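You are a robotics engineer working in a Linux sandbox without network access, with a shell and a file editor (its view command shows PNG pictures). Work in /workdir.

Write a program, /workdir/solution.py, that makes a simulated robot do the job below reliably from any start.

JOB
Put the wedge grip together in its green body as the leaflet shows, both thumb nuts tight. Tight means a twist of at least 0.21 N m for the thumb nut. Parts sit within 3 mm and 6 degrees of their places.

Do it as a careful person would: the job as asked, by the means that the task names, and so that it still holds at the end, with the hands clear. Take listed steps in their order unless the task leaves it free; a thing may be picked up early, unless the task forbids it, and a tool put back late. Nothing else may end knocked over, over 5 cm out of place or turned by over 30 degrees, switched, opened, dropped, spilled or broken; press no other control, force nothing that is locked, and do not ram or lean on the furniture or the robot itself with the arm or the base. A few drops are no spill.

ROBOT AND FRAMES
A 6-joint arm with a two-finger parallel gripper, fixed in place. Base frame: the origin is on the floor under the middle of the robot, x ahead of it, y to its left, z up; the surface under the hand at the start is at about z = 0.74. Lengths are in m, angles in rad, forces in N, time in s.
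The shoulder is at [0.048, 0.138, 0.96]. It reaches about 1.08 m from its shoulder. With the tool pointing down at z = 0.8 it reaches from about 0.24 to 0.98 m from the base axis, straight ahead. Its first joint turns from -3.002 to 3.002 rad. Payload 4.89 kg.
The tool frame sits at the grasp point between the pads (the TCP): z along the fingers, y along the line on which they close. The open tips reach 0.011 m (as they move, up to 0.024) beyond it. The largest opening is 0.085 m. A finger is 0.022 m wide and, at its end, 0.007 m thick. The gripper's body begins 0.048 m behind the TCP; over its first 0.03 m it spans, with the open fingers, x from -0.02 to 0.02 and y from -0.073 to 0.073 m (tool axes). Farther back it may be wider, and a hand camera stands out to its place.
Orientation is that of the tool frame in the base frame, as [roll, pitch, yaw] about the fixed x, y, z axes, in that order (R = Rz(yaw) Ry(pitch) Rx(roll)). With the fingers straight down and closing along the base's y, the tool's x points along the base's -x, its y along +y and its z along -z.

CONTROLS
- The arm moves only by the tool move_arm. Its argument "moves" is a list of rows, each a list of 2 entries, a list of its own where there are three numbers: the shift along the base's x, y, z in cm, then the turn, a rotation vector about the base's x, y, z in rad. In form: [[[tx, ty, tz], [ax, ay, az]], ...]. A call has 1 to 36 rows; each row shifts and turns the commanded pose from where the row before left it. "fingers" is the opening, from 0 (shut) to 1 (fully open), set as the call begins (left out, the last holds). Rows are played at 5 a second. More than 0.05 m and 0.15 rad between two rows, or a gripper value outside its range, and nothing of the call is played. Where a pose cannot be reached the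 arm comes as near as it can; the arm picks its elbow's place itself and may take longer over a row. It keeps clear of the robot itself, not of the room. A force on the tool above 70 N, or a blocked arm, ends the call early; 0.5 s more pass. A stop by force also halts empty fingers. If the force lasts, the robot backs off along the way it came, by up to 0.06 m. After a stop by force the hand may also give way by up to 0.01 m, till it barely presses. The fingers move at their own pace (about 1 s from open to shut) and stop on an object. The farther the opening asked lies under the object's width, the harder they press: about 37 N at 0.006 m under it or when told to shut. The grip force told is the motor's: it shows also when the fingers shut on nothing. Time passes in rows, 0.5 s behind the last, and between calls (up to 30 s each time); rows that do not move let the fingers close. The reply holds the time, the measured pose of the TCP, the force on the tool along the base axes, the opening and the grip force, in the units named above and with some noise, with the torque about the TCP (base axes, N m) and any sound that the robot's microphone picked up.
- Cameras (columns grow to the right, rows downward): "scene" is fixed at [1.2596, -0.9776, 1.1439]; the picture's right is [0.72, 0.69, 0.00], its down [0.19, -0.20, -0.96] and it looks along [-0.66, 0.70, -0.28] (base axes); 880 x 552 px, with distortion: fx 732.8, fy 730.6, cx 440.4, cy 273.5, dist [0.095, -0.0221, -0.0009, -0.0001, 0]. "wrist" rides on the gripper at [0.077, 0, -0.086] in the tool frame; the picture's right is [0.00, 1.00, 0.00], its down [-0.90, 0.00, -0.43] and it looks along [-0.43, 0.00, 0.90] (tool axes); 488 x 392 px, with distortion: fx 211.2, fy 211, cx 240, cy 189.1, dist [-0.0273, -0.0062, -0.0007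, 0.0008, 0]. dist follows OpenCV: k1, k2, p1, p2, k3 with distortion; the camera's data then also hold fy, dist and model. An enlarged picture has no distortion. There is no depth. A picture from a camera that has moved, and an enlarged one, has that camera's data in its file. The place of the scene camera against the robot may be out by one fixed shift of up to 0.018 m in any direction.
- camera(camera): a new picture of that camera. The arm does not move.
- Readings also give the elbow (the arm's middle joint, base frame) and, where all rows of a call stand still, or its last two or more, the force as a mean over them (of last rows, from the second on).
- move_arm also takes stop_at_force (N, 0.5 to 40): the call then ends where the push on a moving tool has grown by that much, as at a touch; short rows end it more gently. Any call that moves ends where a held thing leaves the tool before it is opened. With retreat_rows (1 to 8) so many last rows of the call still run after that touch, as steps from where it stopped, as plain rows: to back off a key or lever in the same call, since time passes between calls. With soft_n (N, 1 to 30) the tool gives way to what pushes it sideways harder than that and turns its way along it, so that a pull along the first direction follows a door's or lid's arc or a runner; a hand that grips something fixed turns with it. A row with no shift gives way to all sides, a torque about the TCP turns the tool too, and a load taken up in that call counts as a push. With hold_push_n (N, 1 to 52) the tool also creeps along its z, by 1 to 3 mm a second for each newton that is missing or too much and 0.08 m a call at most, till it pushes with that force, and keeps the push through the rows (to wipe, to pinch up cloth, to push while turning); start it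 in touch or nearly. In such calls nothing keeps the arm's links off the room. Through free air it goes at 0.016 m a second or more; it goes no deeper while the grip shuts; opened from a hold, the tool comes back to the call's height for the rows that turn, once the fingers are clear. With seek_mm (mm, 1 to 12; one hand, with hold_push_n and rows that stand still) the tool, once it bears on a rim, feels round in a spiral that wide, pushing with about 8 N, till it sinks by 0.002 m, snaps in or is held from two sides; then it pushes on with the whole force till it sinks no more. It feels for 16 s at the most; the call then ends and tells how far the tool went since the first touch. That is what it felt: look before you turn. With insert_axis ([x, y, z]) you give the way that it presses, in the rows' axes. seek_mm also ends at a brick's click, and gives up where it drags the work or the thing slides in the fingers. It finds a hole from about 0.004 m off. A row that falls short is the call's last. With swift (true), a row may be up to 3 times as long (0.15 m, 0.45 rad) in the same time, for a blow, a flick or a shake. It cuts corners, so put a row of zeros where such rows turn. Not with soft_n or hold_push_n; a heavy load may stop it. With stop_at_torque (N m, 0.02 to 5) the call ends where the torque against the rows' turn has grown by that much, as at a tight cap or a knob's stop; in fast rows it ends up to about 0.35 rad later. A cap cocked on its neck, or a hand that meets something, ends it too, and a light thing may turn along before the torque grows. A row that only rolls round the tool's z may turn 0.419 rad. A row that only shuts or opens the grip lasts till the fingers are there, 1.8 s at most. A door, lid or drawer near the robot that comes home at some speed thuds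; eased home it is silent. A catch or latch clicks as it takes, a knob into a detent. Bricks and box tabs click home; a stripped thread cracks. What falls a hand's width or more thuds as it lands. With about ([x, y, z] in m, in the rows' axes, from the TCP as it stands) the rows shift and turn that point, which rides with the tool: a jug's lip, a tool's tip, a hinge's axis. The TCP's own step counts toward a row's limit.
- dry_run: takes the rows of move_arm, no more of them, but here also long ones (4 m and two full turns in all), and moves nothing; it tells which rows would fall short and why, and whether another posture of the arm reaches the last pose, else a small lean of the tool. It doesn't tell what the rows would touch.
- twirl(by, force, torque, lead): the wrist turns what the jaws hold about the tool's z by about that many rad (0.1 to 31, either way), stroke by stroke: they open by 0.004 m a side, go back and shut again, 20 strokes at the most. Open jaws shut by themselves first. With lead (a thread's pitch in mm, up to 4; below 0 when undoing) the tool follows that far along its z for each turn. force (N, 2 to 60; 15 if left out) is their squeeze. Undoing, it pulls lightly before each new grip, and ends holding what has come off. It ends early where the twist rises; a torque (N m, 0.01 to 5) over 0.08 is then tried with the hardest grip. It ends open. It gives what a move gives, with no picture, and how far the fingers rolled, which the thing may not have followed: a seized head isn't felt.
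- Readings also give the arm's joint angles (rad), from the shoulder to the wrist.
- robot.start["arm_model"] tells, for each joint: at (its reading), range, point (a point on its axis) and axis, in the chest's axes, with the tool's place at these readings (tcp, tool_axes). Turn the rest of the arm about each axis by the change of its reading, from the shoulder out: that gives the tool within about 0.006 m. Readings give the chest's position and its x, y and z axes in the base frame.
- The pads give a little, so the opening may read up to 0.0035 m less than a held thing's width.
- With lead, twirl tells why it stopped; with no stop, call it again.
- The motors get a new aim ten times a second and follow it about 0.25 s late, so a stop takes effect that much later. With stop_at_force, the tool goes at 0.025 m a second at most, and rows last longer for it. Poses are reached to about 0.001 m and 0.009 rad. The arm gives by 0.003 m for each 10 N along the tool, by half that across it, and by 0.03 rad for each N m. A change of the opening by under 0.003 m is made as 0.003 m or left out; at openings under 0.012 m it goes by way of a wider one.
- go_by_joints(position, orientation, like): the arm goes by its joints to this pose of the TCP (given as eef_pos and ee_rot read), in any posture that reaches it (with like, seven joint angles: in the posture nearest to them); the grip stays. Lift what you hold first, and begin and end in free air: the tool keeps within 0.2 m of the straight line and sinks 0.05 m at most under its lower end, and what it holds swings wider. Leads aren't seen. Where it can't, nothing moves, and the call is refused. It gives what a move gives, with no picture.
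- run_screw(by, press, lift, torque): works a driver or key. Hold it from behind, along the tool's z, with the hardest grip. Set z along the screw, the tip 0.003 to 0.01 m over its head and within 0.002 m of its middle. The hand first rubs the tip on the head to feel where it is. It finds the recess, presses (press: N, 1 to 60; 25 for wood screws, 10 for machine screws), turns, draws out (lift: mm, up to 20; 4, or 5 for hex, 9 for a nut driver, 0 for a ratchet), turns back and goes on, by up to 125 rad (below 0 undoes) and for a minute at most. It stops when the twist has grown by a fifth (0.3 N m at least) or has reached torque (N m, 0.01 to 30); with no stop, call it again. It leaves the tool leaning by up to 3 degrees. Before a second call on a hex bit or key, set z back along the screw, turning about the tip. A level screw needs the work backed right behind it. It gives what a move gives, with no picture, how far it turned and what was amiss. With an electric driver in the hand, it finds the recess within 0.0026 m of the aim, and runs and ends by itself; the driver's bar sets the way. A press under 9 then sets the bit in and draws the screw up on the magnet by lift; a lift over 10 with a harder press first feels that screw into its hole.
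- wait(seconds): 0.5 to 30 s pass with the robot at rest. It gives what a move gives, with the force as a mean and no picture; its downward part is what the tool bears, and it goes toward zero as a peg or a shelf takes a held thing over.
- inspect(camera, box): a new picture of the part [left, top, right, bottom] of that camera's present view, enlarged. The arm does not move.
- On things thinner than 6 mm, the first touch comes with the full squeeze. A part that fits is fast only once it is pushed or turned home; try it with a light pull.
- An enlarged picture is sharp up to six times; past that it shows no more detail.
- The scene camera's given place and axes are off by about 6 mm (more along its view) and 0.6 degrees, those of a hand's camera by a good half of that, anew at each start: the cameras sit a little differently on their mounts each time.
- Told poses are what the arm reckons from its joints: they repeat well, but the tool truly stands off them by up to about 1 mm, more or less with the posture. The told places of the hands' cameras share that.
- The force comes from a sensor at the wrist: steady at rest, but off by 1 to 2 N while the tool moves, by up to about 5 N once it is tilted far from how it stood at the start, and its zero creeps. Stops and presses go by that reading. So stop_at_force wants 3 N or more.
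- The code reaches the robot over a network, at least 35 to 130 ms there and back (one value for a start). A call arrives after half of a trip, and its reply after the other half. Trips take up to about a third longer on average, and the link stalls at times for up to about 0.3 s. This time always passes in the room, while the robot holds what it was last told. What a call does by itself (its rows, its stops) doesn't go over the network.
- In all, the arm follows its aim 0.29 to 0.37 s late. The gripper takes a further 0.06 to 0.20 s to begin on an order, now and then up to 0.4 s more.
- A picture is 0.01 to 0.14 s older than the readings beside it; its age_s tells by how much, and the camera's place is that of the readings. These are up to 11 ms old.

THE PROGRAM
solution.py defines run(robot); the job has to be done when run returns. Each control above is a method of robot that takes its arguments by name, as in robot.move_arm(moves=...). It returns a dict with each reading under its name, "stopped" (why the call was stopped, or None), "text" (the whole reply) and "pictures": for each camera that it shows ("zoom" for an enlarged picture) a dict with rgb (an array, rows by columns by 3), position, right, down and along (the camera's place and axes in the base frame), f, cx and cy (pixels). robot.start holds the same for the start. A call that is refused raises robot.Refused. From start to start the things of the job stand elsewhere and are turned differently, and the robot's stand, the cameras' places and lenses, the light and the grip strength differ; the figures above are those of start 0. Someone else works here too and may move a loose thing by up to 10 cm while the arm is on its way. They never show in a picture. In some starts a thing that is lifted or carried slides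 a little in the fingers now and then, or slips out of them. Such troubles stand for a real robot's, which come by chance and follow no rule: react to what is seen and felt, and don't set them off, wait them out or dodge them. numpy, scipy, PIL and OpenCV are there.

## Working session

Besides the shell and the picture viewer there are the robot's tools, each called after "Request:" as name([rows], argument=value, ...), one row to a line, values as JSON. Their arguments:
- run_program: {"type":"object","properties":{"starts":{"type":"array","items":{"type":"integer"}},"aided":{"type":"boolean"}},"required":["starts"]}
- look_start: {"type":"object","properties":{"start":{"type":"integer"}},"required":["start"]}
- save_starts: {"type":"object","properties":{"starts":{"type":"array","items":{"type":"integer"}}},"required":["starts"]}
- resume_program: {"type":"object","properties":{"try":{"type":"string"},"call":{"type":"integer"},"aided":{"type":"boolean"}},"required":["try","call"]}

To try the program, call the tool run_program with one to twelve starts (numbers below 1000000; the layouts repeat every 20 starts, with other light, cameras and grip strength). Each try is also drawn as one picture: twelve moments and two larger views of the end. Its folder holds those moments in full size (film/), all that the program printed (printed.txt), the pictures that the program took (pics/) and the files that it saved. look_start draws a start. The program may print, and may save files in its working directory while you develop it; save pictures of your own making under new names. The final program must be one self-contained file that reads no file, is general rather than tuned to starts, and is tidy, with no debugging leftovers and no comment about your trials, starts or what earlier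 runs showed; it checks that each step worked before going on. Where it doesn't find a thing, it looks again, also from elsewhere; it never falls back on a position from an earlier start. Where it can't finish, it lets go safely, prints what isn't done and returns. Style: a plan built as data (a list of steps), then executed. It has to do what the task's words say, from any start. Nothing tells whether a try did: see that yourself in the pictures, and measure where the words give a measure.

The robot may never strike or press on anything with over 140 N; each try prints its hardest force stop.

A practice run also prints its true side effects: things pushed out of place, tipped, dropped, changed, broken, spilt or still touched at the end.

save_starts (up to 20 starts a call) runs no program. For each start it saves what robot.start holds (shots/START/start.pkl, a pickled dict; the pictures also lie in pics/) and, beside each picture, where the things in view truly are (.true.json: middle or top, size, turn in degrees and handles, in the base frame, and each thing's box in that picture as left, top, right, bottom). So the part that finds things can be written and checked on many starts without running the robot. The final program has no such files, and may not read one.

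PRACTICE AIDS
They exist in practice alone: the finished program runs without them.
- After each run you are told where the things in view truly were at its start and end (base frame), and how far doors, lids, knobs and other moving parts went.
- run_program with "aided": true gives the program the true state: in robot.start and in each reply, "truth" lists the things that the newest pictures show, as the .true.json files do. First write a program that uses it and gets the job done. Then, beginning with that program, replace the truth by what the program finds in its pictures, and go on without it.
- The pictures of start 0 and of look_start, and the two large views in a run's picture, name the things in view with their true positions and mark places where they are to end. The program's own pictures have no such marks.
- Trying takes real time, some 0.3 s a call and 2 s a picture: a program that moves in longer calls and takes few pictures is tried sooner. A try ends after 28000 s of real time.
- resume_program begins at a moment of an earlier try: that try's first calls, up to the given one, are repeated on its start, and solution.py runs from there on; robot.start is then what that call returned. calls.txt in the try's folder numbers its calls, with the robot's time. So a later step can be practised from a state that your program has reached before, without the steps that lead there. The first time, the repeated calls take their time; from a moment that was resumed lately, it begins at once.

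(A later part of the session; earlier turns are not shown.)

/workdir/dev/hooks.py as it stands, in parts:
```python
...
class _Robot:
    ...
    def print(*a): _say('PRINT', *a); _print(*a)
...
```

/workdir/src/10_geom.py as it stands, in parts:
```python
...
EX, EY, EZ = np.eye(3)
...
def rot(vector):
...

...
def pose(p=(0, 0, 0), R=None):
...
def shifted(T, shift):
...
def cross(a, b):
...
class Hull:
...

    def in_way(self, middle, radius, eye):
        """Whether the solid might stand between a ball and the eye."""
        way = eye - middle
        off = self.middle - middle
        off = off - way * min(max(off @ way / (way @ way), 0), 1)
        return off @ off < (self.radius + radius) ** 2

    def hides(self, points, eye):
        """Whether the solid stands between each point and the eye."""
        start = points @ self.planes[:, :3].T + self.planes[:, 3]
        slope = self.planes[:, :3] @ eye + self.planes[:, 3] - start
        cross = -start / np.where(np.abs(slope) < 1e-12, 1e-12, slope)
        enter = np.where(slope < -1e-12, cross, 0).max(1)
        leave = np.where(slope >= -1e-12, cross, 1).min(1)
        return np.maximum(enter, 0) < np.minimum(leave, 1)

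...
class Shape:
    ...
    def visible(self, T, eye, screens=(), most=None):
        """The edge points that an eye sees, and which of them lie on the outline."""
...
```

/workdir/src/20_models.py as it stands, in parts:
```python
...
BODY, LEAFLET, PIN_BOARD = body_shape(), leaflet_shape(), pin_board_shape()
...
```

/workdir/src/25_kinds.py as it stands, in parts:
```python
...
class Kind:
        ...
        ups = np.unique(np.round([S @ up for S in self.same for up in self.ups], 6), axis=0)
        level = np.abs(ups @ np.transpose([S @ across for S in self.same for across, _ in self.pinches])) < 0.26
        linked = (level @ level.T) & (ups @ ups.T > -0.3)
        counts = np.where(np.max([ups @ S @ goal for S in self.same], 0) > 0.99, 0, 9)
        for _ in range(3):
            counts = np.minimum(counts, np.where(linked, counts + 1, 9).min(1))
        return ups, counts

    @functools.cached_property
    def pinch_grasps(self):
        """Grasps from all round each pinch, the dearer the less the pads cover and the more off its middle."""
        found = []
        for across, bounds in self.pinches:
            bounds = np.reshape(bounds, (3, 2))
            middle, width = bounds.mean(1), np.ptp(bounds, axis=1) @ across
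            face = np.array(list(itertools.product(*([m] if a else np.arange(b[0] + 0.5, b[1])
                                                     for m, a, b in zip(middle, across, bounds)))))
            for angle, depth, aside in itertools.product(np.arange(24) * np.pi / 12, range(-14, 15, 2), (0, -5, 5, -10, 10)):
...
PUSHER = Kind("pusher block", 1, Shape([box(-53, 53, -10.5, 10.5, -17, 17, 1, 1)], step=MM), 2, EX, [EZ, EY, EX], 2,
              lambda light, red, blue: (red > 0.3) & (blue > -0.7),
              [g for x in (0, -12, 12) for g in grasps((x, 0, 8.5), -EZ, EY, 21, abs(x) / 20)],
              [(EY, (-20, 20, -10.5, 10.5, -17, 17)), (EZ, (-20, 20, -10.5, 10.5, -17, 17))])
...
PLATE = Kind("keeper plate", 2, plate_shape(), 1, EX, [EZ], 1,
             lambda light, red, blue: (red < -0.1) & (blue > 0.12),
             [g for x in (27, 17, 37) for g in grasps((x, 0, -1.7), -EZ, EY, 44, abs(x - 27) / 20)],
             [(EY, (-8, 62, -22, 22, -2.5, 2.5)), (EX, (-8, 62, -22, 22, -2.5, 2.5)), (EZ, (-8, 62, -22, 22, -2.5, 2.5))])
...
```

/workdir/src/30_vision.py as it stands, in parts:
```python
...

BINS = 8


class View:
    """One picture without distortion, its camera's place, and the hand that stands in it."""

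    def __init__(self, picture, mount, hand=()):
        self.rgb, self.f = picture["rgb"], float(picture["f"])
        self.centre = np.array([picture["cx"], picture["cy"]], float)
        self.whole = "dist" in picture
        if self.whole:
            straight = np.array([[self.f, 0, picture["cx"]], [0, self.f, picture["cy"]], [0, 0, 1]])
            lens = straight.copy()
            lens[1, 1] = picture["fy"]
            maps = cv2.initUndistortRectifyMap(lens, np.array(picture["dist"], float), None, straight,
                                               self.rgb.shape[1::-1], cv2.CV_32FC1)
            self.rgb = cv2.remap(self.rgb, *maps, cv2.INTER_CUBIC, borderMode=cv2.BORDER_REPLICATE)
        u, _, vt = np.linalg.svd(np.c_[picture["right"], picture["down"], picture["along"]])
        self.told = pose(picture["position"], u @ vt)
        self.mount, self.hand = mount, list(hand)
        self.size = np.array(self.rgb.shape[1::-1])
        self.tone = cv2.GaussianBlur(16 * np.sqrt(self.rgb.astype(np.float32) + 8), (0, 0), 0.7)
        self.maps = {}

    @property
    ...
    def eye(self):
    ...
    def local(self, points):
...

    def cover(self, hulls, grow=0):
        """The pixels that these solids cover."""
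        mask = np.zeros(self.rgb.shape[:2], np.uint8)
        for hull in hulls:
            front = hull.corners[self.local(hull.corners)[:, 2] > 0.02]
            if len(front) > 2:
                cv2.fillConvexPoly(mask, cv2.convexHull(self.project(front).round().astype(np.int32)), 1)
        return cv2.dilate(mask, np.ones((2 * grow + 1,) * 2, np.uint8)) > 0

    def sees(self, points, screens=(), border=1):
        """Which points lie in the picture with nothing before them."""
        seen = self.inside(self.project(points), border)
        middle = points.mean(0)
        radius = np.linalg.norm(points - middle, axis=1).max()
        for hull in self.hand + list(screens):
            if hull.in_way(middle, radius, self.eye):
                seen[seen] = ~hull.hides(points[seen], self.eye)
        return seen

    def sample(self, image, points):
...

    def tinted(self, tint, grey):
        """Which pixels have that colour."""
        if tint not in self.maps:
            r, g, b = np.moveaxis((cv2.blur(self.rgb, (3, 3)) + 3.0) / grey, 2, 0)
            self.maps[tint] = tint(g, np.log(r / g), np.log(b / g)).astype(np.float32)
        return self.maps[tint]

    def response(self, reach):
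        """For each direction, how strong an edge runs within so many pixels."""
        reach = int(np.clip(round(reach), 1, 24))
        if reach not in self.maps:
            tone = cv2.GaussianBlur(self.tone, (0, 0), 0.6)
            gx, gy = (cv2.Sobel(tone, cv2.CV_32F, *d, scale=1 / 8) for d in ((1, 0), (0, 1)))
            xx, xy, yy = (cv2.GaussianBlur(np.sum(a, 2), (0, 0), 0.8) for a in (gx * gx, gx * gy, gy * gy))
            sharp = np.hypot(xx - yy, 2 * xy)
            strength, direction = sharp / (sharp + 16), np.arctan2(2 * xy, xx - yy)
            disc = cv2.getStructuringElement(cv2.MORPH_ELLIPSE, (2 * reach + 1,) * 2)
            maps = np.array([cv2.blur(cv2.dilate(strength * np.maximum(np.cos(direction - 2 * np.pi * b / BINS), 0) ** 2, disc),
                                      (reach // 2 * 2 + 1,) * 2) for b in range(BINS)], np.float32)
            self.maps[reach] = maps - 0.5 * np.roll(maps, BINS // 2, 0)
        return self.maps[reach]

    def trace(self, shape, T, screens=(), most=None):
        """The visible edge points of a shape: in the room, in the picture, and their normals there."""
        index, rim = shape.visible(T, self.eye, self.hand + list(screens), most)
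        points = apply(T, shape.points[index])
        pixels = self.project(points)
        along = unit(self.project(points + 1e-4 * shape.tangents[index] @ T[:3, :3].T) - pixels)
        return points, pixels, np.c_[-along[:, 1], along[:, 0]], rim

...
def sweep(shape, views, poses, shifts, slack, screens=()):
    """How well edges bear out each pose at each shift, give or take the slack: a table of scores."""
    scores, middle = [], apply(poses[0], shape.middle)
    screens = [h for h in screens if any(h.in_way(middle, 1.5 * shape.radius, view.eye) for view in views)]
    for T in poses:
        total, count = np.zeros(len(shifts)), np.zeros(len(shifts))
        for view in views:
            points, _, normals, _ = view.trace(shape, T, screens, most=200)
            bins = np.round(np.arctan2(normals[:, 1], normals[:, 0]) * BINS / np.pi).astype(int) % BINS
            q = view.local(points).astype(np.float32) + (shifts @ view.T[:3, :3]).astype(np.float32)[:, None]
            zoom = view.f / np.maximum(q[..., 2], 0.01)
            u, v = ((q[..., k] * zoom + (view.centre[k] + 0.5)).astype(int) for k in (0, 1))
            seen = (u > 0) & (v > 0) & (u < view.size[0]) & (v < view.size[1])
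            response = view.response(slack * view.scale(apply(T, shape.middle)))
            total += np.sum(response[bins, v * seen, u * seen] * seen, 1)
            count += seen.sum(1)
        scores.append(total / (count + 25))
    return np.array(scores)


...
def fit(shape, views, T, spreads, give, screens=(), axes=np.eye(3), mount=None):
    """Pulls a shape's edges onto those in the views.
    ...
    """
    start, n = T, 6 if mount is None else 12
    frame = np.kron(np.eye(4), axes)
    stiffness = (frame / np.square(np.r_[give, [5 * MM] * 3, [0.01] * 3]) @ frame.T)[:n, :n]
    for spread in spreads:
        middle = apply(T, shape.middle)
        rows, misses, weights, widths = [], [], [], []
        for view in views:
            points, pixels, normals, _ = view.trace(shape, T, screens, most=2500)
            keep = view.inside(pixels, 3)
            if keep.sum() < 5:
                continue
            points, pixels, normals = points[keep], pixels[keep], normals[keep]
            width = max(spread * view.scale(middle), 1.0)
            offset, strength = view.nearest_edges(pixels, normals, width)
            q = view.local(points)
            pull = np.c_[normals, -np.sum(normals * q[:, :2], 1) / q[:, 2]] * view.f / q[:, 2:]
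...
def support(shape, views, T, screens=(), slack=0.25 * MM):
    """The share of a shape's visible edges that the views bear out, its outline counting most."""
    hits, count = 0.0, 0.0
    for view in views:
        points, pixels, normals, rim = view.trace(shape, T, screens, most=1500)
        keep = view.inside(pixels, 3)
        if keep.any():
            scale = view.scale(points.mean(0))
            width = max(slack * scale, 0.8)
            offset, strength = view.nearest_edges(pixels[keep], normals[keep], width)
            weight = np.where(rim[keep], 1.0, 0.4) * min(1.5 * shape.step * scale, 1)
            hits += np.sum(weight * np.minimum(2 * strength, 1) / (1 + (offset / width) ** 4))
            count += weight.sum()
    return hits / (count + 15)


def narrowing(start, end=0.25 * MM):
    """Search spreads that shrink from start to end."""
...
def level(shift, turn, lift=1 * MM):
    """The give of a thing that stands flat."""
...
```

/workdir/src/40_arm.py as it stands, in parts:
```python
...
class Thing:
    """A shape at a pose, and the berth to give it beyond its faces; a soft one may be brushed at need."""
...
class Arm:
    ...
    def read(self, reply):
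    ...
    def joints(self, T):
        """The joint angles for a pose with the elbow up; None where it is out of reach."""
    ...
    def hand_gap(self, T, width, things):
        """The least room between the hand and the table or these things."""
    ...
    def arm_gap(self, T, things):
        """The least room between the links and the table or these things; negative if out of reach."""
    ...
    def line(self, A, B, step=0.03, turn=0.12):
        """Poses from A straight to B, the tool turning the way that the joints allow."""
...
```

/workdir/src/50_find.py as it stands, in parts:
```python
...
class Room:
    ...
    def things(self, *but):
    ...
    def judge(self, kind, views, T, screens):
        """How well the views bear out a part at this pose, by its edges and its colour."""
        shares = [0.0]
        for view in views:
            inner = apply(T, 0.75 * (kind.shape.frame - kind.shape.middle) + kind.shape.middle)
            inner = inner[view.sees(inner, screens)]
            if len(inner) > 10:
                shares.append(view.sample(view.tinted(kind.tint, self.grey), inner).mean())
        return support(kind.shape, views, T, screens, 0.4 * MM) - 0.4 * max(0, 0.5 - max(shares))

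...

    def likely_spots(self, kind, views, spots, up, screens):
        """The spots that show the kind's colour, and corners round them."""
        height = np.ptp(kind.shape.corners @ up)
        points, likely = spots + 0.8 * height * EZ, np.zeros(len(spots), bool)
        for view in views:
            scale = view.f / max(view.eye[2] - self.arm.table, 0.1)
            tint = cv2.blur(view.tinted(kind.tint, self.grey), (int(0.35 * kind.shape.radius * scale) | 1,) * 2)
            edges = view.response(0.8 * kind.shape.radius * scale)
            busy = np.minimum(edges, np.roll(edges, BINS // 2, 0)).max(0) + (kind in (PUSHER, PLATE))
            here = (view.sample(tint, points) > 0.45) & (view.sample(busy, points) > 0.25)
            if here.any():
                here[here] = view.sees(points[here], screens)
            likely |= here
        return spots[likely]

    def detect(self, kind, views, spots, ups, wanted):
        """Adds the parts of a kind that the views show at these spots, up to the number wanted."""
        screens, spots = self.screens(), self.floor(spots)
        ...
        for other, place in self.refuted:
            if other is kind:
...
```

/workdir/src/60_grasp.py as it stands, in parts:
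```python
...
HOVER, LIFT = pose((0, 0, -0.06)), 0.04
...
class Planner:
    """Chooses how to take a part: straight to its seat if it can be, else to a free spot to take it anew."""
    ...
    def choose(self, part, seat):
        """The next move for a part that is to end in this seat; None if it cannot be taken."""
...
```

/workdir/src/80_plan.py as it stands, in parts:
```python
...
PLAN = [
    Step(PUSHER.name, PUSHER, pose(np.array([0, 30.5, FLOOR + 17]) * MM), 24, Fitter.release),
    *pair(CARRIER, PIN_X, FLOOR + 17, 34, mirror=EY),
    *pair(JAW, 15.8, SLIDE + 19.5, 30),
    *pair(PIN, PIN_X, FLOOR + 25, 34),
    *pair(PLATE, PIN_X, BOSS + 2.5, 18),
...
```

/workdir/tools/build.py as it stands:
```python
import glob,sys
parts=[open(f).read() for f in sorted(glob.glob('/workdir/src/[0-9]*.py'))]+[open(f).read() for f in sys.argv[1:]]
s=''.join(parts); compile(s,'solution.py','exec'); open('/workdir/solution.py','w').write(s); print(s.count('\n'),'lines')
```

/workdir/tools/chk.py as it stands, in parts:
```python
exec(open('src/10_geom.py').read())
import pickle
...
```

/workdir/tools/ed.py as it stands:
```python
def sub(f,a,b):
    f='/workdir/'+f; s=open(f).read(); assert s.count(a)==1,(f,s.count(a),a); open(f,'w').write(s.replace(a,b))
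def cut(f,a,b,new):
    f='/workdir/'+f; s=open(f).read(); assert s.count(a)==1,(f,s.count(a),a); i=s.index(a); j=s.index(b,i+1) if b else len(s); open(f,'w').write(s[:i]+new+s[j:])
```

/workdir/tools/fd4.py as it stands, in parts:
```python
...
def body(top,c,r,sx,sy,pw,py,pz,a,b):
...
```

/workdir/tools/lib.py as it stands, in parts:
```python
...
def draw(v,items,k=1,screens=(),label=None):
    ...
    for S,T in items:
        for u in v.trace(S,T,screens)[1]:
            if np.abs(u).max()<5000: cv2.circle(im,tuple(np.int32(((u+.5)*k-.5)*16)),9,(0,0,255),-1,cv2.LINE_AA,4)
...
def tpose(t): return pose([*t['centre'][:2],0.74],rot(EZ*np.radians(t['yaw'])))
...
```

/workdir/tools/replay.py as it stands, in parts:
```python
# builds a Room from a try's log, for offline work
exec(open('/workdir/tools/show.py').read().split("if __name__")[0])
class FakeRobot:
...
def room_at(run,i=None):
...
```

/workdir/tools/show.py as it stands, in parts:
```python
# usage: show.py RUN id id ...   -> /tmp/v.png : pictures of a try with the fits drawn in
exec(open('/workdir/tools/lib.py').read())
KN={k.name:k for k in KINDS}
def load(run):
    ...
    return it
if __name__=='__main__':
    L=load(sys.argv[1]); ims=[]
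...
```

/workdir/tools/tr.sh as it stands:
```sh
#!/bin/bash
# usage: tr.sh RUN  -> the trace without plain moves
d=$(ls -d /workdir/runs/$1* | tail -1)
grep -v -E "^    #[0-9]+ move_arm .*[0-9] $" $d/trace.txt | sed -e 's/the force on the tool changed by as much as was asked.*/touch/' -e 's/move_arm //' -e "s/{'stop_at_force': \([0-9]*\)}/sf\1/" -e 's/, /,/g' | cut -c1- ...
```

```bash
cd /workdir; python - <<'EOF'
exec(open('/workdir/tools/ed.py').read())
f='src/30_vision.py'
cut(f,'    def tinted(self','    def trace(self','''    def tinted(self, tint, grey):
        """Which pixels have that colour."""
        r, g, b = np.moveaxis((cv2.blur(self.rgb, (3, 3)) + np.float32(3)) / np.float32(grey), 2, 0)
        return tint(g, np.log(r / g), np.log(b / g)).astype(np.float32)

    @functools.cached_property
    def edges(self):
        """For each direction, how strong an edge runs through each pixel, from 0 to 100."""
        tone = cv2.GaussianBlur(self.tone, (0, 0), 0.6)
        gx, gy = (cv2.Sobel(tone, cv2.CV_32F, *d, scale=1 / 8) for d in ((1, 0), (0, 1)))
        xx, xy, yy = (cv2.GaussianBlur(np.sum(a, 2), (0, 0), 0.8) for a in (gx * gx, gx * gy, gy * gy))
        sharp = np.hypot(xx - yy, 2 * xy)
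        strength, direction = 100 * sharp / (sharp + 16), np.arctan2(2 * xy, xx - yy)
        return [np.uint8(strength * np.maximum(np.cos(direction - 2 * np.pi * b / BINS), 0) ** 2) for b in range(BINS)]

    def response(self, reach):
        """For each direction, by how much edges within so many pixels run that way rather than across it."""
        reach = min(REACHES, key=lambda r: abs(r - reach))
        if reach not in self.responses:
            disc = cv2.getStructuringElement(cv2.MORPH_ELLIPSE, (2 * reach + 1,) * 2)
            maps = np.array([cv2.blur(cv2.dilate(edges, disc), (reach // 2 * 2 + 1,) * 2) for edges in self.edges], np.int8)
            self.responses = dict(list(self.responses.items())[-2:])
            self.responses[reach] = maps - np.roll(maps, BINS // 2, 0) // 2
        return self.responses[reach]

''')
sub(f,"        self.maps = {}\n","        self.responses = {}\n")
sub(f,"BINS = 8\n","BINS, REACHES = 8, (1, 2, 3, 4, 6, 8, 11, 16, 24)\n")
sub(f,"total += np.sum(response[bins, v * seen, u * seen] * seen, 1)","total += np.sum(response[bins, v * seen, u * seen] * seen, 1, int) / 100")
f='src/50_find.py'
cut(f,'    def likely_spots(','    def detect(','''    def likely_spots(self, kind, views, spots, up, screens):
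        """The spots that show the kind's colour, and corners round them, in a good share of the views."""
        points = spots + 0.8 * np.ptp(kind.shape.corners @ up) * EZ
        votes = np.zeros(len(spots))
        for view in views:
            scale = view.f / max(view.eye[2] - self.arm.table, 0.1)
            tint = cv2.blur(view.tinted(kind.tint, self.grey), (int(0.35 * kind.shape.radius * scale) | 1,) * 2)
            near = np.ones((2 * int(0.8 * kind.shape.radius * scale) + 1,) * 2, np.uint8)
            edges = np.array([cv2.dilate(edges, near) for edges in view.edges])
            busy = np.minimum(edges, np.roll(edges, BINS // 2, 0)).max(0)
            here = (view.sample(tint, points) > 0.45) & ((view.sample(busy, points) > 45) | (kind in (PUSHER, PLATE)))
            sharp = view.f / np.maximum(view.local(points)[:, 2], 0.01) > 480
            votes += sharp * view.sees(points, screens) * np.where(here, 1, -0.5)
        return spots[votes > 0.4]

''')
sub(f,'''shares.append(view.sample(view.tinted(kind.tint, self.grey), inner).mean())''','''shares.append(view.share(kind.tint, self.grey, inner))''')
f='src/30_vision.py'
cut(f,'    def tinted(self','    @functools.cached_property\n    def edges','''    def tinted(self, tint, grey):
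        """Which pixels have that colour."""
        return has_tint(cv2.blur(self.rgb, (3, 3)), tint, grey).astype(np.float32)

    def share(self, tint, grey, points):
        """The share of these points that show that colour."""
        return has_tint(self.sample(np.moveaxis(cv2.blur(self.rgb, (3, 3)), 2, 0), points).T, tint, grey).mean()

''')
sub(f,'''class View:''','''def has_tint(colours, tint, grey):
    r, g, b = np.moveaxis((colours + np.float32(3)) / np.float32(grey), -1, 0)
    return tint(g, np.log(r / g), np.log(b / g))


class View:''')
cut(f,'    def cover(self','    def sees(','')
EOF
python tools/t_survey.py 012_start3 012_start0 & python tools/t_survey.py 012_start2 011 008; wait
```

```text
012_start3 47s 303 MB found 11 [] keepe0.89 keepe0.83 thumb0.91 thumb0.91 guide0.84 guide0.83 pushe0.85 tooth0.83 tooth0.87 jaw c0.86 jaw c0.8
012_start0 62s 315 MB found 11 [('guide pin', 1, np.False_)] keepe0.7 keepe0.8 keepe0.66 keepe0.48 keepe0.47 keepe0.43 thumb0.76 thumb0.79 guide0.65 guide0.7 pushe0.73 pushe0.33 pushe0.19 pushe0.34 tooth0.77 tooth0.83 jaw c0.78 jaw c0.74 jaw c0.41 jaw c0.01 jaw c0.32 jaw c0.31
012_start2 47s 304 MB found 11 [] keepe0.93 keepe0.84 thumb0.86 thumb0.83 guide0.8 guide0.7 pushe0.79 tooth0.79 tooth0.87 jaw c0.79 jaw c0.84
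011 64s 332 MB found 11 [('pusher block', 2, np.False_)] keepe0.85 keepe0.68 keepe0.46 keepe0.54 keepe0.32 thumb0.82 thumb0.82 guide0.79 guide0.72 pushe0.61 pushe0.26 tooth0.81 tooth0.69 tooth0.39 tooth0.57 tooth0.45 tooth0.34 jaw c0.81 jaw c0.74 jaw c0.5 jaw c0.39 jaw c0.48 jaw c0.41
008 70s 332 MB found 11 [('guide pin', 2, np.False_), ('guide pin', 5, np.False_), ('jaw carrier', 1, np.False_)] keepe0.8 keepe0.74 keepe0.64 keepe0.59 thumb0.87 thumb0.79 guide0.6 guide0.66 pushe0.7 pushe0.32 pushe0.7 tooth0.8 tooth0.73 tooth0.42 tooth0.38 tooth0.43 tooth0.29 jaw c0.79 jaw c0.66 jaw c0.49 jaw c0.48 jaw c0.39 jaw c0.3
```

```bash
cd /workdir; python - <<'EOF'
exec(open('/workdir/tools/ed.py').read())
cut('src/10_geom.py','    def in_way(self','    def hides(','''    def in_way(self, middle, radius, eye):
        """Whether the solid might stand between a ball and the eye."""
        way = eye - middle
        off = self.middle - middle
        share = min(max(off @ way / (way @ way), 0), 1)
        off = off - way * share
        if off @ off > (1.1 * self.radius + 1.1 * radius * (1 - share)) ** 2:
            return False
        normals, offsets = self.planes[:, :3], self.planes[:, 3]
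        return not np.any((normals @ middle + offsets > radius) & (normals @ eye + offsets > 0))

''')
sub('src/30_vision.py','''    screens = [h for h in screens if any(h.in_way(middle, 1.5 * shape.radius, view.eye) for view in views)]
    for T in poses:
        total, count = np.zeros(len(shifts)), np.zeros(len(shifts))
        for view in views:
            points, _, normals, _ = view.trace(shape, T, screens, most=200)
''','''    before = [[h for h in view.hand + list(screens) if h.in_way(middle, 1.2 * shape.radius, view.eye)] for view in views]
    for T in poses:
        total, count = np.zeros(len(shifts)), np.zeros(len(shifts))
        for view, hulls in zip(views, before):
            points, _, normals, _ = view.trace(shape, T, hulls, most=200)
''')
sub('src/30_vision.py','shape.visible(T, self.eye, self.hand + list(screens), most)','shape.visible(T, self.eye, screens, most)')
sub('src/30_vision.py','view.trace(shape, T, screens, most=2500)','view.trace(shape, T, view.hand + list(screens), most=2500)')
sub('src/30_vision.py','view.trace(shape, T, screens, most=1500)','view.trace(shape, T, view.hand + list(screens), most=1500)')
sub('tools/lib.py','v.trace(S,T,screens)','v.trace(S,T,v.hand+list(screens))')
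EOF
python tools/t_survey.py p 012_start0 | cut -c1-150 | grep -v "^$" | head -24
```

```text
012_start0 52s 310 MB found 11 [('guide pin', 1, np.False_)] keepe0.7 keepe0.8 keepe0.66 keepe0.48 keepe0.47 keepe0.43 thumb0.76 thumb0.79 guide0.65 g
Sun Dec 27 17:18:19 2026    /tmp/p.out
         10450120 function calls (10450102 primitive calls) in 52.488 seconds
   Ordered by: cumulative time
   List reduced from 378 to 22 due to restriction <22>
   ncalls  tottime  percall  cumtime  percall filename:lineno(function)
        1    0.000    0.000   52.488   52.488 {built-in method builtins.exec}
        1    0.003    0.003   52.488   52.488 <string>:1(<module>)
        1    0.000    0.000   52.486   52.486 /workdir/tools/t_survey.py:3(go)
        1    0.001    0.001   52.147   52.147 /workdir/src/50_find.py:297(detect_all)
        6    0.058    0.010   52.127    8.688 /workdir/src/50_find.py:257(detect)
      354    7.666    0.022   25.119    0.071 /workdir/src/30_vision.py:128(sweep)
       22    0.001    0.000   23.284    1.058 /workdir/tools/t_survey.py:12(loc2)
       22    0.011    0.000   23.282    1.058 /workdir/src/50_find.py:224(locate)
       49    0.004    0.000   23.161    0.473 /workdir/src/50_find.py:226(best_of)
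    25203    0.474    0.000   19.697    0.001 /workdir/src/30_vision.py:104(trace)
   181153    8.964    0.000   18.300    0.000 /workdir/src/10_geom.py:103(hides)
    25203    1.994    0.000   16.917    0.001 /workdir/src/10_geom.py:189(visible)
       10    0.067    0.007   12.178    1.218 /workdir/src/50_find.py:242(likely_spots)
   713248   12.173    0.000   12.173    0.000 {method 'reduce' of 'numpy.ufunc' objects}
     1715    0.943    0.001   11.211    0.007 /workdir/src/30_vision.py:62(sees)
      234    0.622    0.003   11.121    0.048 /workdir/src/30_vision.py:167(fit)
       49    0.002    0.000   10.165    0.207 /workdir/src/30_vision.py:154(best_guesses)
     3982    1.080    0.000    5.150    0.001 /workdir/src/30_vision.py:112(nearest_edges)
```

```bash
cd /workdir; python tools/build.py dev/hooks.py; for s in 0 2 3; do echo == $s; tools/tr.sh 012_start$s 230 | grep -v "fingers': " | grep -v "^      " | awk '/TROUBLE/{c++} c<4' | grep -B4 -A1 "TROUBLE" | head -30; done
```

```text
1800 lines
== 0
STEP pusher block # 37
  choose [0.1s #37] cost 1.59 seats True w 21 open 35 rel 29 pick [526.2,-661.3,789.3][180.0,0.0,-163.0] end [569.1,-237.7,805.7][-180.0,-0.1,89.8]
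  examine [0.1s #39] True pusher block [537.0,-658.0,757.0][-0.0,-0.0,17.2] views [26] [0.79] err[-1.0,-0.0,0.0] yaw 17.0 tilt 0
  examine [0.1s #42] True pusher block [537.8,-658.2,757.0][-0.0,0.0,16.9] views [26,27] [0.61,0.8] err[-0.2,-0.2,0.0] yaw 17.0 tilt 0
  take TROUBLE the fingers shut to 0.000 m on the pusher block
PRINT pusher block: the fingers shut to 0.000 m on the pusher block
  choose [0.1s #48] cost 1.59 seats True w 21 open 35 rel 29 pick [526.4,-661.9,789.6][-180.0,-0.0,-163.1] end [569.1,-237.7,805.7][-180.0,-0.1,89.8]
  examine [1.8s #50] False pusher block [537.9,-658.4,757.0][-0.0,0.0,16.9] views [28] [0.02] err[-51.1,-13.4,0.0] yaw 17.0 tilt 0
  search [5.0s #56] pics 33 body [599.5,-249.7,740.0][0.0,-0.1,89.8] leaf [339.3,-206.1,740.0][-0.0,-0.1,91.5] boards [-1,1] clutter ['tub','washing'] scene True
  take TROUBLE the pusher block was not where it had been seen
PRINT pusher block: the pusher block was not where it had been seen
  choose [2.6s #56] cost 0.96 seats False w 21 open 35 rel 35 pick [588.5,-645.8,769.9][-180.0,30.0,-163.1] end [758.9,-168.9,770.1][180.0,30.0,122.4]
  examine [0.1s #58] True pusher block [588.9,-644.7,757.0][-0.1,-0.0,17.1] views [33] [0.79] err[-0.1,0.3,0.0] yaw 17.0 tilt 0
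  examine [0.1s #60] True pusher block [589.4,-644.7,757.0][0.0,-0.0,17.1] views [33,34] [0.67,0.94] err[0.4,0.3,0.0] yaw 17.0 tilt 0
  take [0.4s #64] cost 0.96 seats False w 21 open 35 rel 35 pick [587.8,-645.3,770.0][180.0,30.0,-162.9] end [758.9,-168.9,770.1][180.0,30.0,122.4]
  set_down TROUBLE there is no clear way for the arm
PRINT pusher block: there is no clear way for the arm
== 2
  SEAT right toothed jaw off [0.1,0.5,0.0] deg 0.5 views [75,76] err[-0.1,-0.4,0.6] yaw 90.0 tilt 0
STEP left toothed jaw # 181
  choose [1.5s #181] cost 1.19 seats False w 16 open 30 rel 30 pick [600.5,-578.3,780.7][-180.0,30.0,-166.5] end [746.8,-107.9,780.8][180.0,30.0,171.8]
  examine [0.1s #183] True toothed jaw [611.4,-573.6,759.7][0.0,-0.0,103.3] views [77] [0.88] err[-0.2,1.0,0.7] yaw 103.0 tilt 0
  take TROUBLE there is no clear way for the arm
PRINT left toothed jaw: there is no clear way for the arm
  choose [1.8s #184] cost 1.19 seats False w 16 open 30 rel 30 pick [600.0,-577.8,780.7][180.0,30.0,-166.8] end [746.8,-107.9,780.8][180.0,30.0,171.8]
  examine [0.1s #186] True toothed jaw [611.5,-573.6,759.7][0.0,-0.0,103.2] views [78] [0.87] err[-0.2,1.0,0.7] yaw 103.0 tilt 0
  take TROUBLE there is no clear way for the arm
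PRINT left toothed jaw: there is no clear way for the arm
  choose [1.7s #186] cost 1.19 seats False w 16 open 30 rel 30 pick [600.0,-577.8,780.7][180.0,30.0,-166.8] end [746.8,-107.9,780.8][180.0,30.0,171.8]
  examine [0.1s #188] True toothed jaw [611.3,-573.6,759.7][0.0,-0.0,103.2] views [79] [0.88] err[-0.4,1.0,0.7] yaw 103.0 tilt 0
  take TROUBLE there is no clear way for the arm
PRINT left toothed jaw: there is no clear way for the arm
== 3
  SEAT pusher block off [-0.1,-0.3,-0.2] deg 1.1 views [33,34] err[-0.1,-0.1,0.6] yaw 135.0 tilt 0
STEP right jaw carrier # 59
  choose [3.6s #59] cost 0.90 seats False w 60 open 74 rel 74 pick [933.8,161.8,771.7][175.6,29.4,-136.5] end [612.2,534.6,765.4][180.0,45.0,130.1]
  examine [0.1s #61] True jaw carrier [939.9,169.2,760.9][3.9,15.5,46.8] views [35] [0.91] err[-0.2,0.2,1.1] yaw 47.0 tilt 16
  take TROUBLE there is no clear way for the arm
PRINT right jaw carrier: there is no clear way for the arm
  choose [3.5s #62] cost 0.90 seats False w 60 open 74 rel 74 pick [933.5,161.6,771.6][175.6,29.4,-136.4] end [612.2,534.6,765.4][180.0,45.0,130.1]
  examine [0.1s #64] True jaw carrier [939.8,169.2,760.6][4.1,15.6,46.8] views [36] [0.93] err[-0.3,0.2,0.8] yaw 47.0 tilt 16
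  take TROUBLE there is no clear way for the arm
PRINT right jaw carrier: there is no clear way for the arm
  choose [3.7s #64] cost 0.90 seats False w 60 open 74 rel 74 pick [933.4,161.6,771.3][175.5,29.3,-136.5] end [612.2,534.6,765.4][180.0,45.0,130.1]
  examine [0.1s #66] True jaw carrier [939.8,169.2,760.6][4.1,15.6,46.8] views [37] [0.92] err[-0.3,0.2,0.9] yaw 47.0 tilt 16
  take TROUBLE there is no clear way for the arm
PRINT right jaw carrier: there is no clear way for the arm
```

```bash
cd /workdir; cat > /tmp/a.py <<'EOF'
exec(open('/workdir/tools/replay.py').read())
for run,i,name in (('012_start2',77,'toothed jaw'),('012_start3',35,'jaw carrier'),('012_start0',-1,'toothed jaw')):
    L=load(run)
    if i<0: i=max(j for j,l in enumerate(L) if 'room' in l)
    L,room,i=room_at(run,i); arm=room.arm; arm.T=arm.aim=L[i]['T']; arm.width=L[i]['w']
    pl=Planner(arm,room)
    part=max([p for p in room.parts if p.kind.name==name and p.seat is None],key=lambda p:np.linalg.norm(p.middle[:2]))
    part.berth=0
    step=[s for s in PLAN if s.kind is part.kind][0]
    t=time.time(); m=pl.choose(part,room.body.T@step.seat); print(run,part.middle,m and m.cost,time.time()-t)
    th=room.things()
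    if m:
        tool=m.start@m.grasp.pose
        for nm,T in (('now',arm.aim),('tool',tool),('hover',tool@HOVER),('h+3',shifted(tool@HOVER,.03*EZ))):
            print(' ',nm,T[:3,3],T[:3,2],arm.joints(T),round(arm.hand_gap(T,m.opening,th),4),round(arm.arm_gap(T,th),4))
        print('  ',[(round(arm.hand_gap(T,m.opening,th),3),round(arm.arm_gap(T,th),3)) for T in arm.line(arm.aim,tool@HOVER,.015)])
    else:
        R=[]
        for g in part.kind.pinch_grasps:
            T=part.T@g.pose
            if T[2,2]<-.2 and abs(T[2,1])<.3:
                R.append((round(np.degrees(np.arccos(-T[2,2]))),round(np.degrees(np.arctan2(T[1,2],T[0,2]))),round(g.width*1e3),round(T[1,0]),round(min(arm.arm_gap(S,th) for S in (T,T@HOVER,shifted(T,.04*EZ))),3),round(arm.hand_gap(T,g.width,room.things(part)),3)))
        best={}
        for r in R:
            if r[5]>0.0003: best[r[:3]]=max(best.get(r[:3],(-9,)),r[4:])
        print(sorted(best.items()))
EOF
python /tmp/a.py
```

```text
012_start2 [ 0.6118 -0.575   0.7597] 1.191346192786365 2.0464460849761963
  now [ 0.6106 -0.486   0.8362] [-0.003  -0.342  -0.9397] [-0.8287  0.691   1.5699  2.5209  1.8063 -2.4316] 0.0629 0.0201
  tool [ 0.6    -0.5778  0.7807] [ 0.4863  0.1153 -0.8662] [-1.1443  0.8771  1.3933  2.381   1.0582 -1.3466] 0.007 0.0051
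  hover [ 0.5708 -0.5847  0.8327] [ 0.4863  0.1153 -0.8662] [-1.1853  0.7769  1.4191  2.2837  1.0542 -1.3934] 0.0321 0.0108
  h+3 [ 0.5708 -0.5847  0.8627] [ 0.4863  0.1153 -0.8662] [-1.1853  0.7367  1.403   2.2273  1.0542 -1.3934] 0.0576 0.0121
   [(np.float64(0.062), np.float64(0.019)), (np.float64(0.058), np.float64(0.018)), (np.float64(0.053), np.float64(0.018)), (np.float64(0.048), np.float64(0.017)), (np.float64(0.043), np.float64(0.016)), (np.float64(0.038), np.float64(0.015)), (np.float64(0.036), np.float64(0.015)), (np.float64(0.034), np.float64(0.014)), (np.float64(0.033), np.float64(0.013)), (np.float64(0.032), np.float64(0.012)), (np.float64(0.031), np.float64(0.012)), (np.float64(0.03), np.float64(0.011)), (np.float64(0.032), np.float64(0.011)), (np.float64(0.032), np.float64(0.011))]
012_start3 [0.9418 0.1712 0.7601] 0.60094120775974 1.0394556522369385
  now [0.936  0.1577 0.8401] [ 0.1314  0.3157 -0.9397] [-0.0625  1.0346  0.8505  2.0032  1.2416  1.9208] 0.0312 0.0367
  tool [0.9354 0.1634 0.7727] [ 0.1288  0.2242 -0.966 ] [-0.0294  1.1119  0.8632  2.1009  1.3409 -0.8047] 0.007 0.0204
  hover [0.9277 0.15   0.8306] [ 0.1288  0.2242 -0.966 ] [-0.0458  1.02    0.8888  2.0308  1.3388 -0.8215] 0.0263 0.0391
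  h+3 [0.9277 0.15   0.8606] [ 0.1288  0.2242 -0.966 ] [-0.0458  0.9919  0.8637  1.9775  1.3388 -0.8215] 0.0547 0.0441
   [(np.float64(0.031), np.float64(0.037)), (np.float64(0.034), np.float64(0.037)), (np.float64(0.033), np.float64(0.037)), (np.float64(0.032), np.float64(0.037)), (np.float64(0.03), np.float64(0.037)), (np.float64(0.033), np.float64(0.037)), (np.float64(0.036), np.float64(0.037)), (np.float64(0.039), np.float64(0.038)), (np.float64(0.041), np.float64(0.038)), (np.float64(0.042), np.float64(0.038)), (np.float64(0.042), np.float64(0.038)), (np.float64(0.041), np.float64(0.038)), (np.float64(0.039), np.float64(0.038)), (np.float64(0.037), np.float64(0.038)), (np.float64(0.035), np.float64(0.038)), (np.float64(0.033), np.float64(0.038)), (np.float64(0.03), np.float64(0.038)), (np.float64(0.027), np.float64(0.039)), (np.float64(0.027), np.float64(0.039)), (np.float64(0.028), np.float64(0.039)), (np.float64(0.03), np.float64(0.039)), (np.float64(0.031), np.float64(0.039)), (np.float64(0.029), np.float64(0.039)), (np.float64(0.026), np.float64(0.039))]
012_start0 [ 0.7653 -0.5282  0.7595] None 1.2671220302581787
[((0, -163, 16), (np.float64(-0.021), np.float64(0.031))), ((0, -163, 40), (np.float64(-0.023), np.float64(0.025))), ((15, -152, 40), (-1.0, np.float64(0.033))), ((15, -62, 16), (np.float64(-0.001), np.float64(0.026))), ((15, 28, 40), (np.float64(-0.013), np.float64(0.026))), ((15, 118, 16), (-1.0, np.float64(0.033))), ((30, -152, 40), (-1.0, np.float64(0.029))), ((30, -62, 16), (np.float64(0.003), np.float64(0.026))), ((30, 28, 40), (np.float64(-0.009), np.float64(0.029))), ((30, 118, 16), (-1.0, np.float64(0.031))), ((45, -152, 40), (-1.0, np.float64(0.026))), ((45, -62, 16), (np.float64(-0.003), np.float64(0.029))), ((45, 28, 40), (np.float64(-0.01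), np.float64(0.026))), ((45, 118, 16), (-1.0, np.float64(0.029))), ((60, -152, 40), (-1.0, np.float64(0.022))), ((60, -62, 16), (np.float64(-0.032), np.float64(0.022))), ((60, 28, 40), (np.float64(-0.015), np.float64(0.018))), ((60, 118, 16), (-1.0, np.float64(0.025)))]
```

```bash
cd /workdir; cat > /tmp/a.py <<'EOF'
exec(open('/workdir/tools/replay.py').read())
L,room,i=room_at('012_start0'); arm=room.arm
n=next(j for j,l in enumerate(L) if j>8 and l['cam']=='scene')
print(n,[(j,l['cam']) for j,l in enumerate(L[:27]) if l['cam']=='scene'])
tl=[t for l in L for t in l['truth'] if 'leaflet' in t['name']][0]; TL=tpose(tl); print(tl['centre'],tl['yaw'])
vs=[view(l) for l in L[1:n+2]]
sc=room.body.hulls
for j,v in enumerate(vs): print(j+1,v.whole,round(support(LEAFLET,[v],room.leaflet.T,sc,.0005),2),round(support(LEAFLET,[v],TL,sc,.001),2),end=' | ')
wh=[v for v in vs if v.whole]
for name,V in (('whole',wh),('all',vs)):
  for sp in (.01,.005):
    T=fit(LEAFLET,V,room.leaflet.T,narrowing(sp,.0005),level(.02,.1,.0005),sc); print('\n',name,sp,T[:3,3],yaw(T),support(LEAFLET,V,T,sc,.0005),end='')
print()
ims=[draw(v,[(LEAFLET,room.leaflet.T)],1) for v in wh]
cv2.imwrite('/tmp/v.png',np.vstack([np.hstack([cv2.resize(i,(488,392)) for i in (ims+ims)[k:k+4]]) for k in (0,4)]))
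room.leaflet=Thing(LEAFLET,TL,.001); th=[room.leaflet]
p=np.array([.7653,-.5282,.772])
for tilt in (0,15,25,35,45):
    row=[]
    for h in (-100,-80,-62,-50,-35,-20,0):
        z=rot(np.radians(h)*EZ)@[np.sin(np.radians(tilt)),0,-np.cos(np.radians(tilt))]; y=rot(np.radians(h)*EZ)@EY
        T=pose(p-.024*z,np.c_[cross(y,z),y,z]); row.append(round(arm.arm_gap(T,th)*1000))
    print(tilt,row)
EOF
python /tmp/a.py
```

```text
23 [(0, 'scene'), (23, 'scene'), (24, 'scene')]
[0.339, -0.207, 0.873] 92.0
1 False 0.84 0.82 | 2 False 0.76 0.75 | 3 False 0.74 0.66 | 4 False 0.76 0.76 | 5 True 0.82 0.81 | 6 False 0.8 0.79 | 7 True 0.51 0.79 | 8 False 0.61 0.73 | 9 True 0.68 0.63 | 10 False 0.82 0.71 | 11 True 0.82 0.84 | 12 False 0.84 0.8 | 13 True 0.27 0.54 | 14 False 0.2 0.74 | 15 False 0.0 0.0 | 16 False 0.0 0.0 | 17 False 0.0 0.0 | 18 True 0.87 0.84 | 19 False 0.0 0.0 | 20 False 0.0 0.0 | 21 False 0.83 0.84 | 22 False 0.86 0.8 | 23 False 0.17 0.24 | 24 True 0.72 0.46 | 
 whole 0.01 [ 0.339  -0.2057  0.7402] 91.50863712879769 0.7749331029144058
 whole 0.005 [ 0.339  -0.2057  0.7402] 91.50839247098904 0.7750062181709381
 all 0.01 [ 0.3392 -0.2056  0.74  ] 91.5203885261495 0.8104377784898418
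 all 0.005 [ 0.3392 -0.2056  0.74  ] 91.52046158205485 0.8103606759896256
0 [-27, -27, -27, -27, -27, -27, -27]
15 [-16, -10, -6, -5, -5, -6, -8]
25 [-12, -4, -1, 0, 0, -1, -4]
35 [-11, -3, -1, 1, 0, -1, -2]
45 [-14, -7, -6, -4, -5, -4, -5]
```

View /tmp/v.png

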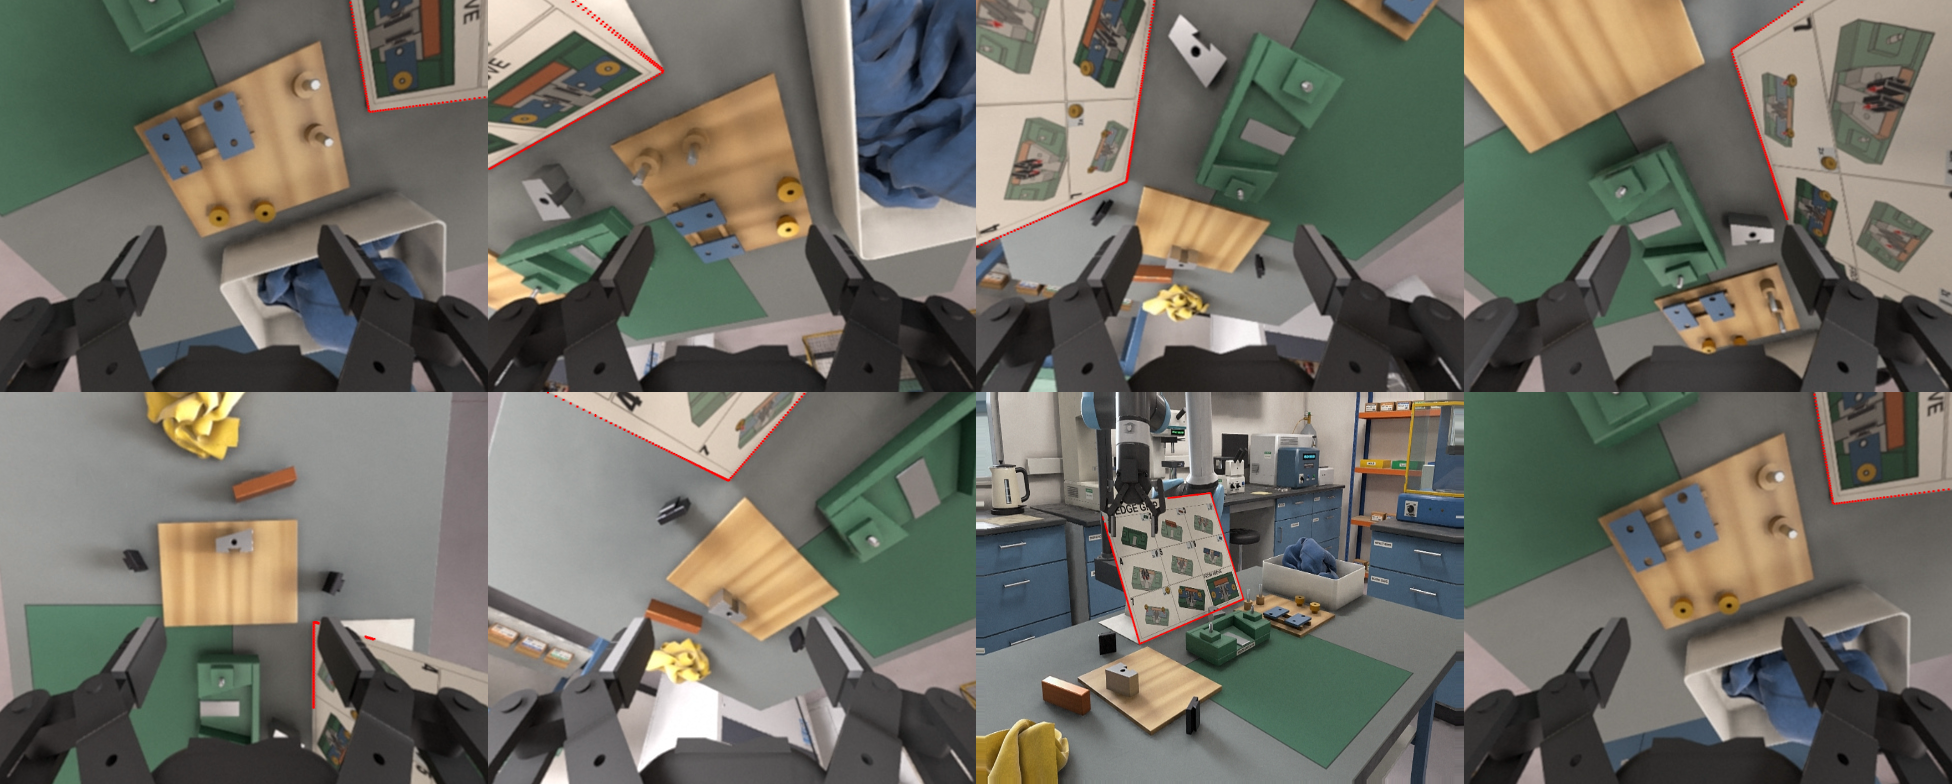

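```bash
cd /workdir; cat > tools/moved.py <<'EOF'
# when things other than the parts moved in a try
exec(open('/workdir/tools/show.py').read().split("if __name__")[0])
for run in sys.argv[1:]:
    L=load(run); last={}
    for i,l in enumerate(L):
        for t in l['truth'] or []:
            if t['name'] in KN: continue
            now=(t['centre'],t['yaw'] if 'yaw' in t else 0)
            if t['name'] in last and (np.abs(np.subtract(now[0],last[t['name']][0][0])).max()>.0015 or abs(now[1]-last[t['name']][0][1])>1): print(run,t['name'],last[t['name']],'->',now,i,l['tag'])
            last[t['name']]=(now,i,l['tag'])
EOF
python tools/moved.py 012_start0 012_start2 012_start3;  tools/tr.sh 012_start0 230 | grep -v "fingers': " | grep  "STEP\|take \|touch\|SEAT\|set_down" | head -24
```

```text
012_start0 wedge grip leaflet (([0.34, -0.207, 0.873], 91.0), 28, '#50') -> ([0.342, -0.208, 0.873], 91.0) 33 #58
012_start2 wedge grip leaflet (([0.332, -0.121, 0.873], 92.0), 62, '#140') -> ([0.337, -0.121, 0.873], 91.0) 63 #142
STEP pusher block # 37
  take TROUBLE the fingers shut to 0.000 m on the pusher block
  take TROUBLE the pusher block was not where it had been seen
  take [0.4s #64] cost 0.96 seats False w 21 open 35 rel 35 pick [587.8,-645.3,770.0][180.0,30.0,-162.9] end [758.9,-168.9,770.1][180.0,30.0,122.4]
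  set_down TROUBLE there is no clear way for the arm
  set_down TROUBLE there is no clear way for the arm
    #73 12 sf4 t 136.2 [758.9,-170.5,769.6] F [0.8,0.0,-5.1] w 0.0208 36.4 stopped in row 8: touch
  set_down [0.7s #76] 
  take [0.8s #84] cost 0.48 seats True w 21 open 35 rel 29 pick [760.5,-170.0,789.6][-180.0,-0.0,-163.2] end [569.1,-249.7,805.6][-180.0,-0.1,89.8]
  SEAT pusher block off [0.2,0.2,-0.2] deg 0.4 views [45,46] err[-0.3,0.2,0.0] yaw -90.0 tilt 0
STEP right jaw carrier # 99
  take [0.3s #108] cost 1.48 seats False w 60 open 68 rel 74 pick [492.2,-184.8,780.4][180.0,15.0,73.9] end [751.3,-168.9,780.9][-180.0,15.0,167.3]
    #113 11 sf4 t 221.8 [751.3,-168.5,780.9] F [0.7,0.2,-1.6] w 0.0599 36.3 stopped in row 8: touch
  set_down [0.7s #116] 
  take [0.4s #125] cost 0.64 seats True w 32 open 46 rel 37 pick [753.0,-172.1,788.9][-180.0,-0.0,63.2] end [613.1,-221.4,805.1][179.9,0.0,165.6]
  SEAT right jaw carrier off [0.1,0.2,0.1] deg 0.2 views [59,60] err[-0.1,0.8,0.4] yaw 90.0 tilt 0
STEP left jaw carrier # 140
  take [0.4s #149] cost 1.02 seats True w 32 open 46 rel 37 pick [592.0,-556.5,795.5][180.0,0.0,-164.4] end [612.9,-279.0,805.0][179.9,0.1,-166.1]
  SEAT left jaw carrier off [0.1,0.2,0.2] deg 0.4 views [69,70] err[0.1,0.5,0.5] yaw -90.0 tilt 180
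STEP right toothed jaw # 164
  take [0.4s #173] cost 0.55 seats False w 16 open 30 rel 30 pick [408.4,-496.5,770.1][180.0,-15.0,69.0] end [767.9,-172.0,770.7][180.0,-15.0,167.4]
    #178 11 sf4 t 349.0 [767.6,-172.2,769.5] F [1.0,0.8,0.2] w 0.0157 36.4 stopped in row 7: touch
  set_down [0.7s #181] 
  take [0.4s #190] cost 0.56 seats True w 40 open 54 rel 48 pick [760.5,-166.7,793.8][-180.0,-0.0,-102.7] end [610.3,-238.6,814.2][-180.0,-0.2,90.0]
```

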